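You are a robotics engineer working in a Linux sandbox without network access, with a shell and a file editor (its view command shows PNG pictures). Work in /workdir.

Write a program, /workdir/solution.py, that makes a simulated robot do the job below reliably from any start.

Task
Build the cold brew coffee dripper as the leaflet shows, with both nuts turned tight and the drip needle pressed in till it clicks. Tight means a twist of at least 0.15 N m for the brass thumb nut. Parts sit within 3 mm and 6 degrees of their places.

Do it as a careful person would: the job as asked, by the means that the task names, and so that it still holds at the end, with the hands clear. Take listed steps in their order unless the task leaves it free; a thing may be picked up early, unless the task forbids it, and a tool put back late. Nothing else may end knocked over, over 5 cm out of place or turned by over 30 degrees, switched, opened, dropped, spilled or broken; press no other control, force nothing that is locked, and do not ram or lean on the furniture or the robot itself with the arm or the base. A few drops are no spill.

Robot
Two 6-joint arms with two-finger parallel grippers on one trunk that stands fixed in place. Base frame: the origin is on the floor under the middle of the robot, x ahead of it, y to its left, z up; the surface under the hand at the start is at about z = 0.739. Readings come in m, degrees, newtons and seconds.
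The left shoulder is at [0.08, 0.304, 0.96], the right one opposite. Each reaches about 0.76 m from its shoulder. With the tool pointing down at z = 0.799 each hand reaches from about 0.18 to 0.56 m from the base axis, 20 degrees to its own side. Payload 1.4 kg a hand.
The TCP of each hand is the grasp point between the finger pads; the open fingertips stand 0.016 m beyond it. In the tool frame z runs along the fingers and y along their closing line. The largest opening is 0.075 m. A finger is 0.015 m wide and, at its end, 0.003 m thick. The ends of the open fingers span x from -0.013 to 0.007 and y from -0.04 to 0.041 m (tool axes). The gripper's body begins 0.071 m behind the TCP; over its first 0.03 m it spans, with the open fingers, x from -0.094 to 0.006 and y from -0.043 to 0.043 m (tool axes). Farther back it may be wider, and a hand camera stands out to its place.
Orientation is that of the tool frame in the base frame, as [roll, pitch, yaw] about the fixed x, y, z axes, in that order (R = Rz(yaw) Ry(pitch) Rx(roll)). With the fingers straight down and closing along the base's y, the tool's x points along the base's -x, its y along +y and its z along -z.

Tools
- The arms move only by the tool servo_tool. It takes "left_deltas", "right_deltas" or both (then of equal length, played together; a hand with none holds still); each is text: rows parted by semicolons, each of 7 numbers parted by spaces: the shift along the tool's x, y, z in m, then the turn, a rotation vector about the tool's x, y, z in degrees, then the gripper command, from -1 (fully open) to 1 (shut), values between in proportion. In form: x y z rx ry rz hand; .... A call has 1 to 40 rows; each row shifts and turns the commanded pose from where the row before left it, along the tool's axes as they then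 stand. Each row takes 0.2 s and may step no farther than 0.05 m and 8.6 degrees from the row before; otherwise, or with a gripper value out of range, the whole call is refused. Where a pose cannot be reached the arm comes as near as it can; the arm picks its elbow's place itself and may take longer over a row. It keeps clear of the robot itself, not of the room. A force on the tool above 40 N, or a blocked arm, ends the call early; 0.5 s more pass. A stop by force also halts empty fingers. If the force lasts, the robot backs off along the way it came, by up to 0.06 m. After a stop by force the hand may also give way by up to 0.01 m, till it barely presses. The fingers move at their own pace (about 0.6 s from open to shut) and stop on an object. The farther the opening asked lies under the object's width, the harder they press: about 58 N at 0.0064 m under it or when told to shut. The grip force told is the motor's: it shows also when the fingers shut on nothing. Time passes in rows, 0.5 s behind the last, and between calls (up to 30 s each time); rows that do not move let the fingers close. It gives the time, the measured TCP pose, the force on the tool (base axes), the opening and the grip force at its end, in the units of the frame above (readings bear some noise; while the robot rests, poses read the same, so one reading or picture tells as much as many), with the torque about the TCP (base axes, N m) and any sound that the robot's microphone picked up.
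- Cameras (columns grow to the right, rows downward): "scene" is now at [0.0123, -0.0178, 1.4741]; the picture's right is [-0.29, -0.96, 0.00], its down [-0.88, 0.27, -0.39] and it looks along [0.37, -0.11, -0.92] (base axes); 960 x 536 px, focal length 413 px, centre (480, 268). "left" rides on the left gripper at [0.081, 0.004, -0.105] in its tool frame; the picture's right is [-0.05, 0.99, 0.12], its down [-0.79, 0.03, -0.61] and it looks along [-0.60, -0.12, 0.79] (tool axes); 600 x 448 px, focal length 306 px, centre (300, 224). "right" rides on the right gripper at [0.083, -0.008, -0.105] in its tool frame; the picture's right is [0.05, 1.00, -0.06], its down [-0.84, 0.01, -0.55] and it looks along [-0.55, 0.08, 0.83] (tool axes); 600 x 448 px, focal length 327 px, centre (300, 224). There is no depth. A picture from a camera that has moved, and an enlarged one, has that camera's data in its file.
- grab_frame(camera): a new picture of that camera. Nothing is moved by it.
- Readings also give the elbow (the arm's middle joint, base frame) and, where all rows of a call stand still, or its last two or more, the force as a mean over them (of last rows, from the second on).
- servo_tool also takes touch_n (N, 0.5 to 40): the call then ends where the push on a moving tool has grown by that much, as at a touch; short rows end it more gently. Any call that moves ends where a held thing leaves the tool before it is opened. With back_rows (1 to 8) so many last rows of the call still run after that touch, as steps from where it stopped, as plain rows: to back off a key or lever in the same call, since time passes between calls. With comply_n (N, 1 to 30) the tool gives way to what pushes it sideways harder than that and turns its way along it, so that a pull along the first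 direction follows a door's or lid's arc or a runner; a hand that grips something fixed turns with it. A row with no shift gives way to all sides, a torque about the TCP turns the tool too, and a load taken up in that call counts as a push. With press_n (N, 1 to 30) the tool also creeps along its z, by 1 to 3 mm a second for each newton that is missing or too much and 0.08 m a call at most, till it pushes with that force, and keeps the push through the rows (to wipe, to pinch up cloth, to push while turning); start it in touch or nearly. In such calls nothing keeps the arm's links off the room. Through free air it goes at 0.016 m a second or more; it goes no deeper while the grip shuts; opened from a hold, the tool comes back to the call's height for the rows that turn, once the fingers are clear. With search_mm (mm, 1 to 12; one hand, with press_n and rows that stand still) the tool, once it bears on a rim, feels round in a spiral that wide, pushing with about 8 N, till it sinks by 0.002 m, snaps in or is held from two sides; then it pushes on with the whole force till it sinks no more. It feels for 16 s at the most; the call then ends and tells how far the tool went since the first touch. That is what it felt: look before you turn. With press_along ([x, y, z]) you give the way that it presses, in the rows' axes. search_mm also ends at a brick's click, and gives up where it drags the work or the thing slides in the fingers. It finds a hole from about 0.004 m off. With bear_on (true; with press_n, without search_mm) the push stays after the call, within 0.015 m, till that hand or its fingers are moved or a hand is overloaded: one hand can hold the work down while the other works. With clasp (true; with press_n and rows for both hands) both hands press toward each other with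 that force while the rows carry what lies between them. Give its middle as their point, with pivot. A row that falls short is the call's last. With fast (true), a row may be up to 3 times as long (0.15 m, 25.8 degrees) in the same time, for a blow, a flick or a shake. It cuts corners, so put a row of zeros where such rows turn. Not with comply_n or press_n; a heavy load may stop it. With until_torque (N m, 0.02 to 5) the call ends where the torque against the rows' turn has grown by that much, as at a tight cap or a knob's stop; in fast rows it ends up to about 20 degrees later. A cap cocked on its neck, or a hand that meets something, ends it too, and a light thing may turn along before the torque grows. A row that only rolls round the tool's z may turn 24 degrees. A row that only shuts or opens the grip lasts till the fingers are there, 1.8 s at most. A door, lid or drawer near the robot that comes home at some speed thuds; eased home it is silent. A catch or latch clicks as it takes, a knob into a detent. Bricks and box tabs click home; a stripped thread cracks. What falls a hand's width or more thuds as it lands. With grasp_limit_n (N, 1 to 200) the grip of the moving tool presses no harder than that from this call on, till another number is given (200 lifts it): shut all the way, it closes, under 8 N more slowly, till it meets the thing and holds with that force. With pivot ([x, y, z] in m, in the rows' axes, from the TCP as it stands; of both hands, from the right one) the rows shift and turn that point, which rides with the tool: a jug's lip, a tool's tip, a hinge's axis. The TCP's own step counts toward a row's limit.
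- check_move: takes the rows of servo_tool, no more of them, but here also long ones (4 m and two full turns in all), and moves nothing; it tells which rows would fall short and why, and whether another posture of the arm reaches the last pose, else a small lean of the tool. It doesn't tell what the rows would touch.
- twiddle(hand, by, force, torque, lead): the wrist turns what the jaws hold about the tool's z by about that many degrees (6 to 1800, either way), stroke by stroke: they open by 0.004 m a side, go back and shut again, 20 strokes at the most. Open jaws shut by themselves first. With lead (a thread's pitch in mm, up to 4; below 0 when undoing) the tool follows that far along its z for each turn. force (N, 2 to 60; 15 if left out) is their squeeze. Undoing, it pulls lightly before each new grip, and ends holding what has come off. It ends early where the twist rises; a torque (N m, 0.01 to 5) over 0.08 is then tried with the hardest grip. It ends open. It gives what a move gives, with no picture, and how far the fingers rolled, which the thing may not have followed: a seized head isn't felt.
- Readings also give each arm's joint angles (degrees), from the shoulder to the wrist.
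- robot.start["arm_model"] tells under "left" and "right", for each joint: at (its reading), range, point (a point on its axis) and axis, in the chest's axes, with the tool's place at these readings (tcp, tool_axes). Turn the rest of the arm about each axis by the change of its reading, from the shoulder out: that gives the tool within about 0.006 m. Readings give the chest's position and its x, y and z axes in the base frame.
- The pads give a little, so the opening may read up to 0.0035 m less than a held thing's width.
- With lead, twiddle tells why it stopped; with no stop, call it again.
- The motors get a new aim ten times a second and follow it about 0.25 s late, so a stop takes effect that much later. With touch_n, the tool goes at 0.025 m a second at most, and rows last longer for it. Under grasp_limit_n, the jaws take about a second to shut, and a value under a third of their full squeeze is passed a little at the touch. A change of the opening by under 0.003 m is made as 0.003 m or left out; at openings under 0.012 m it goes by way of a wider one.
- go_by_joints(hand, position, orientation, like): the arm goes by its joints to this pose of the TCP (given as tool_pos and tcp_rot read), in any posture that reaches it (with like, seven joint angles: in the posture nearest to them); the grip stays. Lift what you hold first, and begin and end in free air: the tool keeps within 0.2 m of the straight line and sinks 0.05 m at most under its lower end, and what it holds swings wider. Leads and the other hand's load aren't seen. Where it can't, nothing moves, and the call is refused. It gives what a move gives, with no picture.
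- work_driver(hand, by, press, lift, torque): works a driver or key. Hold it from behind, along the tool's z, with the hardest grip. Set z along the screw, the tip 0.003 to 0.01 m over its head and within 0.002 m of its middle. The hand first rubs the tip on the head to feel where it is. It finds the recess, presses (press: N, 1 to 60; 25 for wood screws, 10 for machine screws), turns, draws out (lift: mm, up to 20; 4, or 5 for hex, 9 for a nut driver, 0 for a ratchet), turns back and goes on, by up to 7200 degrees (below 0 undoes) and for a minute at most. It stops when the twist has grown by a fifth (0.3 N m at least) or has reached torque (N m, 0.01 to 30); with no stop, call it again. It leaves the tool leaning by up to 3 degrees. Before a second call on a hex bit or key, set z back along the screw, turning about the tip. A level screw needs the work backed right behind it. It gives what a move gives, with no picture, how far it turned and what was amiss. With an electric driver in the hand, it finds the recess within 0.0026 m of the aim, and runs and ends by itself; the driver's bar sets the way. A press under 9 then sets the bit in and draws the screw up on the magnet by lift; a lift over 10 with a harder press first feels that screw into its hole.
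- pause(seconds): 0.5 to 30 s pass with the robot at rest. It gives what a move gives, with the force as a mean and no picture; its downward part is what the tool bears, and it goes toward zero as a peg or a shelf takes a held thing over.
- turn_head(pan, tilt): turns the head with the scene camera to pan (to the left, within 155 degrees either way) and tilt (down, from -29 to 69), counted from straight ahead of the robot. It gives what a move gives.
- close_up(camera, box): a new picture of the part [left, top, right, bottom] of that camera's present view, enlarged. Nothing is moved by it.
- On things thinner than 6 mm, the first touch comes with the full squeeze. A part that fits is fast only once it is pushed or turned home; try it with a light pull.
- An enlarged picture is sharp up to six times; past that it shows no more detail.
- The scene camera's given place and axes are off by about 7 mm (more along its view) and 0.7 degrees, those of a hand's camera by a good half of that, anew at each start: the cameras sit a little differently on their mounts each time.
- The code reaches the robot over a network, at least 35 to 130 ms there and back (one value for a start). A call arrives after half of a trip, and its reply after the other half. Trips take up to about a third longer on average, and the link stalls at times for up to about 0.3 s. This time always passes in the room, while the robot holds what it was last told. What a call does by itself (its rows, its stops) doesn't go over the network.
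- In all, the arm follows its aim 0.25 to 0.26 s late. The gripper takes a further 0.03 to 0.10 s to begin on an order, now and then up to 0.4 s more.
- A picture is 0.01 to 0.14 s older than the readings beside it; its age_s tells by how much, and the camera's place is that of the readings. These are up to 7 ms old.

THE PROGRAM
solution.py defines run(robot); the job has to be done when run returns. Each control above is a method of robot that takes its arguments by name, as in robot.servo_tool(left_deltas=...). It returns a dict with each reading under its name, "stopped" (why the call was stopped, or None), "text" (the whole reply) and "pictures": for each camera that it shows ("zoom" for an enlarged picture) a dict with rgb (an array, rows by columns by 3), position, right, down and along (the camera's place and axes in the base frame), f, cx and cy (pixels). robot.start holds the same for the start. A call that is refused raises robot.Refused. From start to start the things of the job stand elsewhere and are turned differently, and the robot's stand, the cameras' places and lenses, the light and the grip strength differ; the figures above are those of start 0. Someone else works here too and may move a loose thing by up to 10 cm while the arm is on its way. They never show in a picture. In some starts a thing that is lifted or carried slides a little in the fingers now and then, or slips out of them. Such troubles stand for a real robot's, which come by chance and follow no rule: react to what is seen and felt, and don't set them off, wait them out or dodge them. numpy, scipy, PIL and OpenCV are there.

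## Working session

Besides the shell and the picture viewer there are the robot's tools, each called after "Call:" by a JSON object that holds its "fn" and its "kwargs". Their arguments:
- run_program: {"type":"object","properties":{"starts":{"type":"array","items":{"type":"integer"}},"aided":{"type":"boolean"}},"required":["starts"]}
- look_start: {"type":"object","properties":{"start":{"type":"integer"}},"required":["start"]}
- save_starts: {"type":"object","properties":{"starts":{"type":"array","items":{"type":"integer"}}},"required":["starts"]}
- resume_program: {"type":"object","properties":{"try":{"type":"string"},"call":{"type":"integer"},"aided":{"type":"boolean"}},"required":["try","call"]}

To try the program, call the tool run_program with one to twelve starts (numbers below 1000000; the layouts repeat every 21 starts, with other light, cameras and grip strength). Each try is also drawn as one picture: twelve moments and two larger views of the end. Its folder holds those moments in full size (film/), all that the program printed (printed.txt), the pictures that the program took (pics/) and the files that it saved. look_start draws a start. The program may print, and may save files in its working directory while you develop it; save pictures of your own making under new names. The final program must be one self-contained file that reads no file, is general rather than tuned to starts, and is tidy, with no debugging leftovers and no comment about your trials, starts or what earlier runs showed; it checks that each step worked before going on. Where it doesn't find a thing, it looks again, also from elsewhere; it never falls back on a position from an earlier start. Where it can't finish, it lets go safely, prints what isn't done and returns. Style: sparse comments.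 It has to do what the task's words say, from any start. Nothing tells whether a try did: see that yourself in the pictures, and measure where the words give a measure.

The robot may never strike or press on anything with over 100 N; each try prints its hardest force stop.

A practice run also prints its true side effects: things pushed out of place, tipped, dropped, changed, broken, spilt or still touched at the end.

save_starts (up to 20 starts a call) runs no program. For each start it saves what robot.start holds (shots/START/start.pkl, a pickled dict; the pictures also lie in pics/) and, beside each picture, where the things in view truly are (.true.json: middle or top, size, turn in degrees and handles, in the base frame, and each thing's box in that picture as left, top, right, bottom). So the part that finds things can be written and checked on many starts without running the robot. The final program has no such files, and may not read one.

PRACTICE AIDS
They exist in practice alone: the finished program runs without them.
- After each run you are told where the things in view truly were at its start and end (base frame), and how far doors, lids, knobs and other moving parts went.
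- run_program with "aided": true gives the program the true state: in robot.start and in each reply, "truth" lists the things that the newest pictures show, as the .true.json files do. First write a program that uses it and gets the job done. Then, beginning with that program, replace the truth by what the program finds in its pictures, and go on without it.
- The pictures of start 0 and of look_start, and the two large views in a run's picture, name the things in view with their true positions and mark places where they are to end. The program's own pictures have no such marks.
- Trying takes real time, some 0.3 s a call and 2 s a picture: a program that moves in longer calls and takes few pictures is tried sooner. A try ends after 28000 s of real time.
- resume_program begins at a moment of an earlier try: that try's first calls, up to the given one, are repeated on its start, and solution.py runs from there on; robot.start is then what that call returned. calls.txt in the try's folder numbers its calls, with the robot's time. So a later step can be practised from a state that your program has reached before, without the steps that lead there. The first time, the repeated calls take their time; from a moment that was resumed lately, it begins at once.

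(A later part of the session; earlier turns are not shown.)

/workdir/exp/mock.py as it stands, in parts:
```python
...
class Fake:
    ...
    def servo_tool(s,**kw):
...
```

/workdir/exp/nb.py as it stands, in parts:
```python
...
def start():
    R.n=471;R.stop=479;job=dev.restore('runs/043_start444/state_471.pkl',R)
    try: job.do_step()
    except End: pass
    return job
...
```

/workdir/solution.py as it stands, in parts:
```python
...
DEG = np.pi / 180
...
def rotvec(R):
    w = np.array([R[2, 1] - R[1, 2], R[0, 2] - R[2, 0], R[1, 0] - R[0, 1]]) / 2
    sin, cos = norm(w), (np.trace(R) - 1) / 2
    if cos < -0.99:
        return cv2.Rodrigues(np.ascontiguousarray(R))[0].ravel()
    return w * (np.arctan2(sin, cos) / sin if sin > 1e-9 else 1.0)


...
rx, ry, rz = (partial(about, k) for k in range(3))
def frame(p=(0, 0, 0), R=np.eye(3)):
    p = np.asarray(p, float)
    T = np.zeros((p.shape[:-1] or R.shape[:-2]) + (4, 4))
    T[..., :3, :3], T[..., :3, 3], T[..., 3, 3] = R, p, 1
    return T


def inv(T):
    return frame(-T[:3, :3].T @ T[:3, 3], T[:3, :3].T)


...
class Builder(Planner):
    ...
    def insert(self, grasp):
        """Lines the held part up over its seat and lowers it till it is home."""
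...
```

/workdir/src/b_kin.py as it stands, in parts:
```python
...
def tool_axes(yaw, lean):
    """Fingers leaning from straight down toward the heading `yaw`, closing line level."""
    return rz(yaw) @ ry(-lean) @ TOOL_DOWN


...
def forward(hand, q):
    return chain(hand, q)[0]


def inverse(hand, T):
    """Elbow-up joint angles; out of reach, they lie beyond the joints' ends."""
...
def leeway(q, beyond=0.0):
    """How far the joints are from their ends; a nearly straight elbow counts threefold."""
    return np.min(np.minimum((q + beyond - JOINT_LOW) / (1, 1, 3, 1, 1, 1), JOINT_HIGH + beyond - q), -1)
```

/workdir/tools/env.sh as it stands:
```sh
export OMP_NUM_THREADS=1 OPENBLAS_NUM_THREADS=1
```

View /workdir/pics/ends062.png

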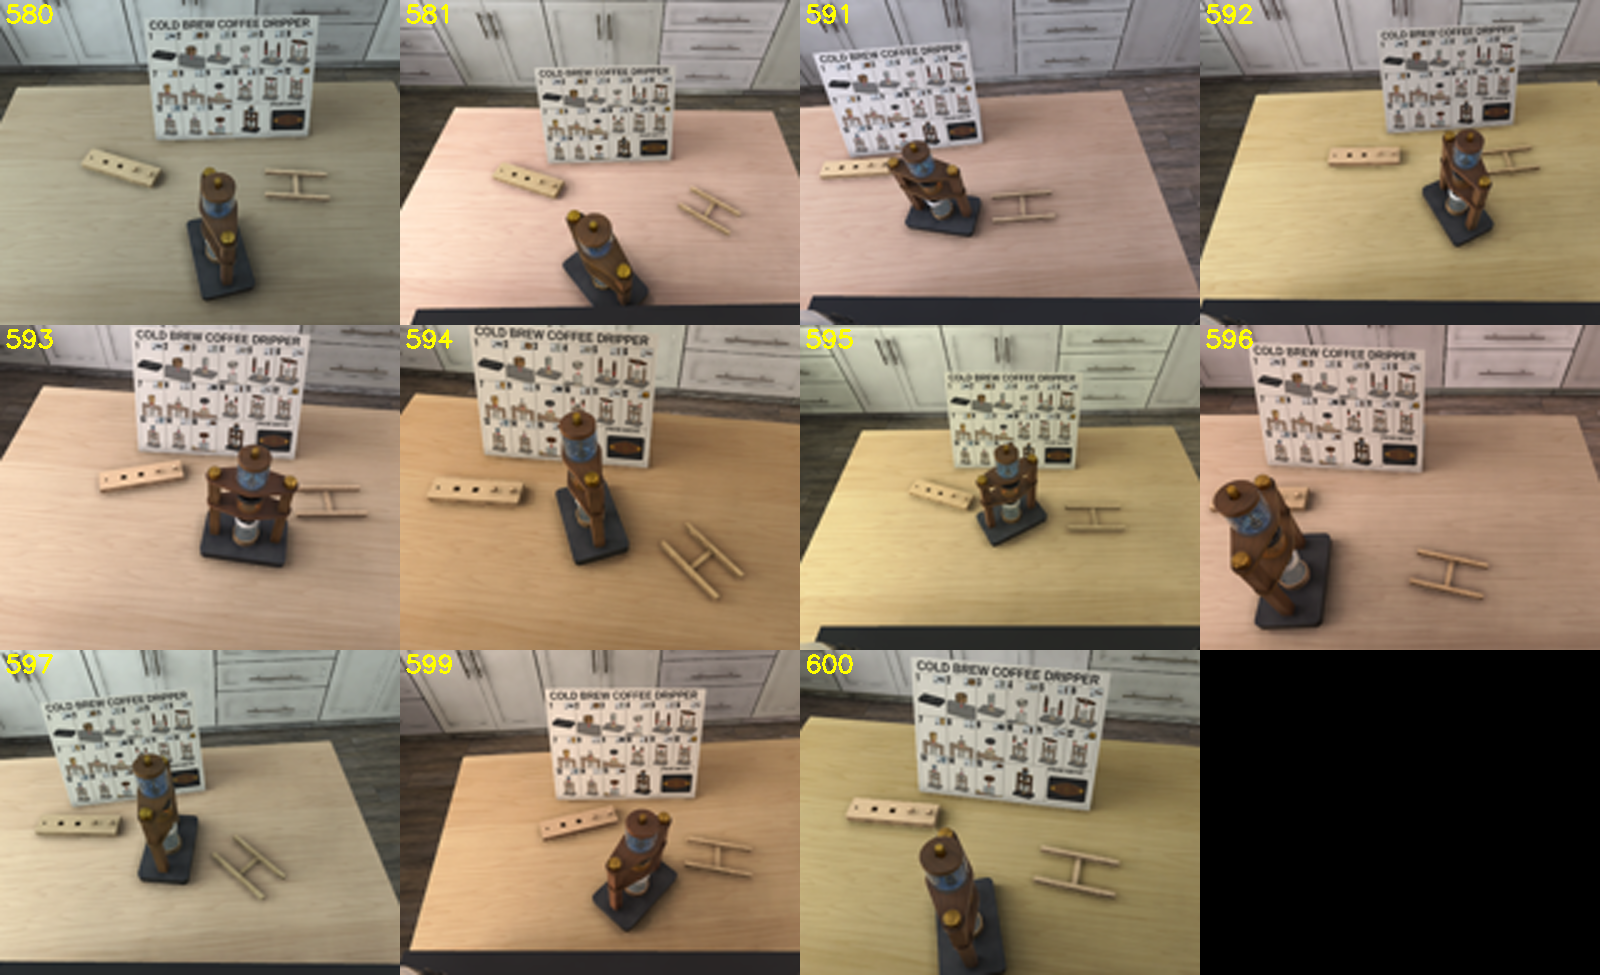

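```bash
cd /workdir && . tools/env.sh && cat > exp/probe594.py <<'E'
import sys; sys.path.insert(0,'/workdir/src')
from b_kin import *
VIEWS=[frame((x,y,z),tool_axes(80*DEG,35*DEG)) for x,y,z in ((.40,-.25,1.02),(.48,-.13,1.02),(.48,-.13,.86),(.40,-.25,1.02))]
def run(robot):
    a=np.array(robot.start['right_tcp_rot'])*DEG;now=frame(robot.start['right_tool_pos'],rz(a[2])@ry(a[1])@rx(a[0]))
    for k,V in enumerate(VIEWS):
        rows=[]
        for T in forward('right',np.linspace(inverse('right',now),inverse('right',V),12 if k else 30)[1:]):
            d=inv(now)@T;now=T;rows.append(' '.join('%.4f'%v for v in (*d[:3,3],*(rotvec(d[:3,:3])/DEG),-1)))
        robot.servo_tool(right_deltas='; '.join(rows))
        if k in (1,2):
            for t in robot.grab_frame(camera='right').get('truth',[]): print(k,t['name'],t['centre'],t['foot_top_z'],'tilt',t.get('tilt',0))
E
python -c "
import sys;sys.path.insert(0,'exp')
from probe594 import *
for V in VIEWS: print((inverse('right',V)/DEG).round(),round(leeway(inverse('right',V))/DEG))
" && cp exp/probe594.py solution.py
```

```text
[-1. 11. 84. 79. 35. 80.] 9
[15. 32. 56. 76. 31. 60.] 12
[15. 34. 90. 39. 31. 60.] 25
[-1. 11. 84. 79. 35. 80.] 9
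```

Call:
{"fn": "resume_program", "kwargs": {"try": "062_start594", "call": 650, "aided": true}}

```text
start 594: the program ran to its end; ended at 1266 s after 6 calls; force stops 0; side effects: none; picture: runs/063_start594/film.png
truly, at the start (base frame, m): dripper base middle [0.502, 0.082, 0.761], turned 18.0 degrees; long post middle [0.589, 0.378, 0.836], turned -2.0 degrees; short post middle [0.586, 0.329, 0.815], turned -105.0 degrees; long post middle [0.593, 0.426, 0.836], turned 177.0 degrees; short post middle [0.582, 0.281, 0.815], turned 5.0 degrees; dripper shelf middle [0.447, -0.09, 0.763], turned -16.0 degrees; dripper shelf middle [0.435, -0.182, 0.768], turned -25.0 degrees; cork cup middle [0.271, 0.3, 0.764], turned -158.0 degrees; coffee beaker middle [0.41, 0.282, 0.792], turned 23.0 degrees; beaker funnel middle [0.196, -0.018, 0.76], turned 12.0 degrees; amber grounds glass middle [0.71, 0.478, 0.781], turned -52.0 degrees; steel filter middle [0.571, -0.125, 0.774], turned -152.0 degrees; shower dish middle [0.273, 0.444, 0.757], turned -29.0 degrees; blue water flask middle [0.365, 0.389, 0.788], turned 168.0 degrees; flask lid middle [0.316, 0.154, 0.756], turned 84.0 degrees; brass thumb nut middle [0.293, -0.044, 0.756], turned -75.0 degrees
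truly, at the end (base frame, m): dripper base middle [0.502, 0.082, 0.761], turned 18.0 degrees; long post middle [0.43, 0.058, 0.843], turned -74.0 degrees; short post middle [0.574, 0.105, 0.958], turned -166.0 degrees; long post middle [0.574, 0.105, 0.843], turned 106.0 degrees; short post middle [0.43, 0.058, 0.958], turned -76.0 degrees; dripper shelf middle [0.502, 0.082, 0.99], turned 18.0 degrees; dripper shelf middle [0.502, 0.082, 0.906], turned 18.0 degrees; cork cup middle [0.502, 0.082, 0.777], turned -124.0 degrees; coffee beaker middle [0.502, 0.081, 0.809], turned 0.0 degrees; beaker funnel middle [0.502, 0.08, 0.858], turned 97.0 degrees; amber grounds glass middle [0.501, 0.082, 0.915], turned -94.0 degrees; steel filter middle [0.501, 0.082, 0.912], turned -131.0 degrees; shower dish middle [0.501, 0.082, 0.951], turned -44.0 degrees; blue water flask middle [0.503, 0.082, 1.013], turned 110.0 degrees; flask lid middle [0.504, 0.082, 1.055], turned 103.0 degrees; brass thumb nut middle [0.43, 0.058, 1.004], turned -49.0 degrees
1 dripper base [0.502, 0.082, 0.761] [0.747, 0.775] tilt 0
1 long post [0.43, 0.058, 0.843] [0.761, 0.925] tilt 0
1 short post [0.574, 0.105, 0.958] [0.911, 1.006] tilt 0
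1 long post [0.574, 0.105, 0.843] [0.761, 0.925] tilt 0
1 short post [0.43, 0.058, 0.958] [0.911, 1.006] tilt 0
1 dripper shelf [0.502, 0.082, 0.99] [0.985, 0.995] tilt 0
1 dripper shelf [0.502, 0.082, 0.906] [0.9, 0.911] tilt 0
1 cork cup [0.502, 0.082, 0.777] [0.76, 0.794] tilt 0
1 coffee beaker [0.502, 0.081, 0.809] [0.764, 0.854] tilt 0
1 beaker funnel [0.502, 0.08, 0.858] [0.845, 0.87] tilt 0
1 amber grounds glass [0.501, 0.082, 0.915] [0.881, 0.948] tilt 0
1 steel filter [0.501, 0.082, 0.912] [0.886, 0.938] tilt 0
1 shower dish [0.501, 0.082, 0.951] [0.942, 0.961] tilt 0
1 blue water flask [0.503, 0.082, 1.013] [0.972, 1.053] tilt 0
1 flask lid [0.504, 0.082, 1.055] [1.047, 1.064] tilt 0
1 brass thumb nut [0.43, 0.058, 1.004] [0.995, 1.012] tilt 0
2 dripper base [0.502, 0.082, 0.761] [0.747, 0.775] tilt 0
2 long post [0.43, 0.058, 0.843] [0.761, 0.925] tilt 0
2 short post [0.574, 0.105, 0.958] [0.911, 1.006] tilt 0
2 long post [0.574, 0.105, 0.843] [0.761, 0.925] tilt 0
2 short post [0.43, 0.058, 0.958] [0.911, 1.006] tilt 0
2 dripper shelf [0.502, 0.082, 0.99] [0.985, 0.995] tilt 0
2 dripper shelf [0.502, 0.082, 0.906] [0.9, 0.911] tilt 0
2 cork cup [0.502, 0.082, 0.777] [0.76, 0.794] tilt 0
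2 coffee beaker [0.502, 0.081, 0.809] [0.764, 0.854] tilt 0
2 beaker funnel [0.502, 0.08, 0.858] [0.845, 0.87] tilt 0
2 amber grounds glass [0.501, 0.082, 0.915] [0.881, 0.948] tilt 0
2 steel filter [0.501, 0.082, 0.912] [0.886, 0.938] tilt 0
2 shower dish [0.501, 0.082, 0.951] [0.942, 0.961] tilt 0
2 blue water flask [0.503, 0.082, 1.013] [0.972, 1.053] tilt 0
2 flask lid [0.504, 0.082, 1.055] [1.047, 1.064] tilt 0
2 brass thumb nut [0.43, 0.058, 1.004] [0.995, 1.012] tilt 0
```

```bash
cd /workdir && cp exp/clean_062.py solution.py && cmp solution.py runs/062_start594/solution.py && echo restored; ls -d runs/063*; ls runs/063*/pics | tail
```

```text
restored
runs/063_start594
710_right.json
710_right.png
712_right.json
712_right.png
```

```bash
cd /workdir && python - <<'E'
import cv2,numpy as np
I=[cv2.resize(cv2.imread(f'runs/063_start594/pics/{n}_right.png')[:,100:500],None,fx=2,fy=2,interpolation=cv2.INTER_CUBIC) for n in (710,712)]
cv2.imwrite('pics/side594.png',np.hstack(I))
E
python -c "import solution; print('imports', callable(solution.run))"; grep -nE "open\(|pickle|truth|dev\b|DEV|note\(|/workdir|imwrite" solution.py | head; grep -n "print(" solution.py; grep -nE "^(import|from) " solution.py; cmp solution.py runs/062_start600/solution.py && echo "identical to the tried version"
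```

```text
imports True
2786:        print('The dripper is built.')
2788:        print(f'Stopped, as {setback}. Not done:', ', '.join(step.kind for step in STEPS[len(job.built):]))
3:from collections import namedtuple
4:from contextlib import contextmanager, suppress
5:from copy import copy
6:from functools import cached_property, lru_cache, partial
7:from itertools import combinations, islice, product
9:import cv2
10:import numpy as np
11:from scipy.spatial import ConvexHull
identical to the tried version
```

View /workdir/pics/side594.png

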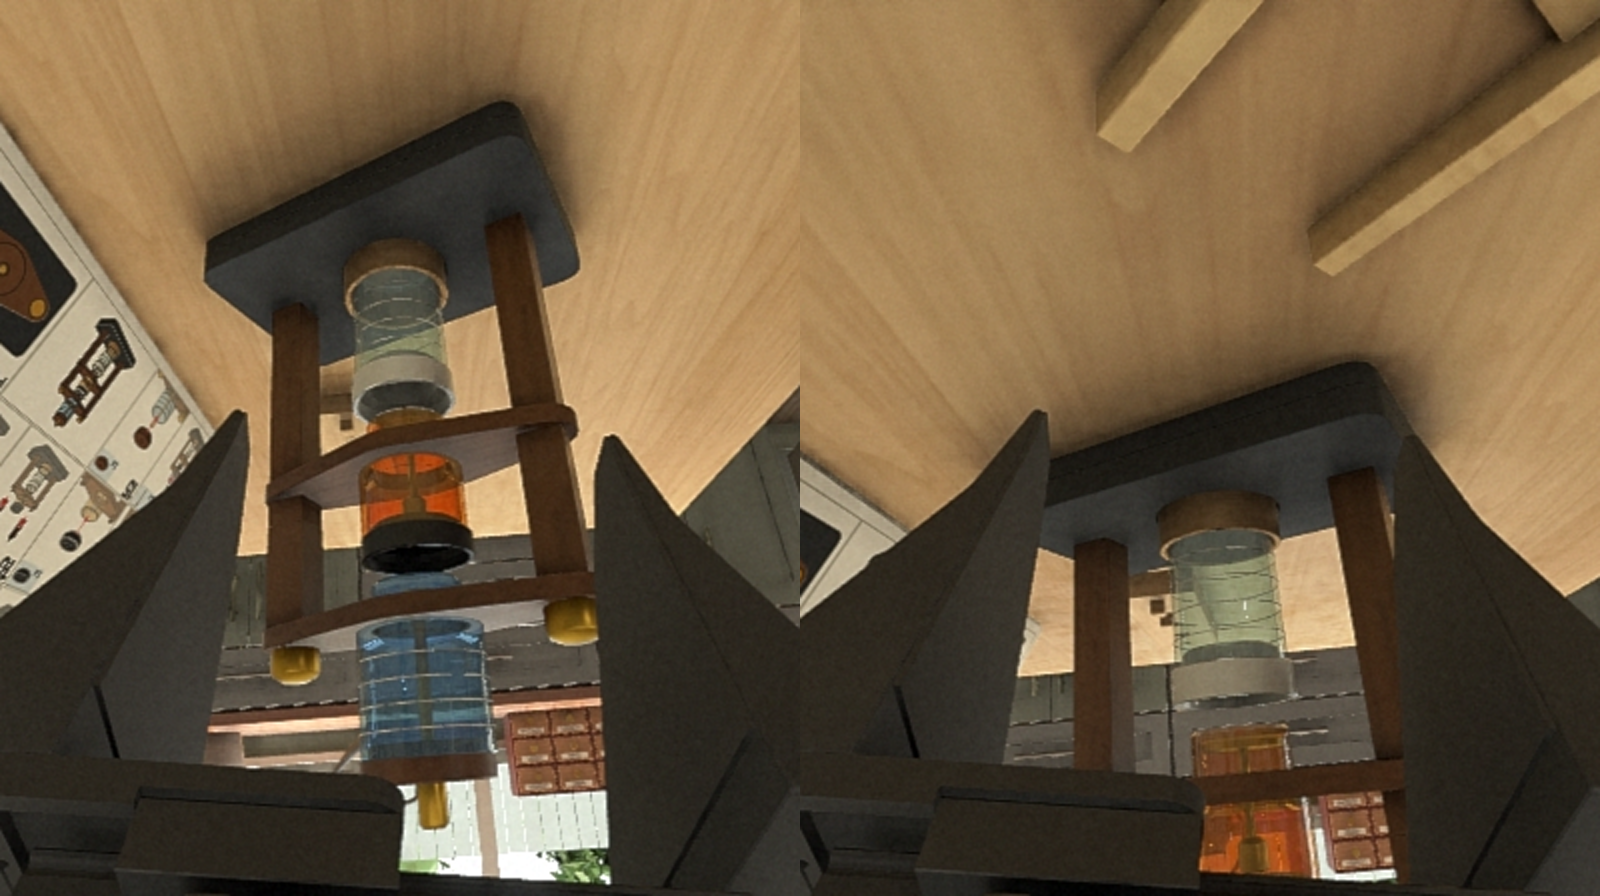

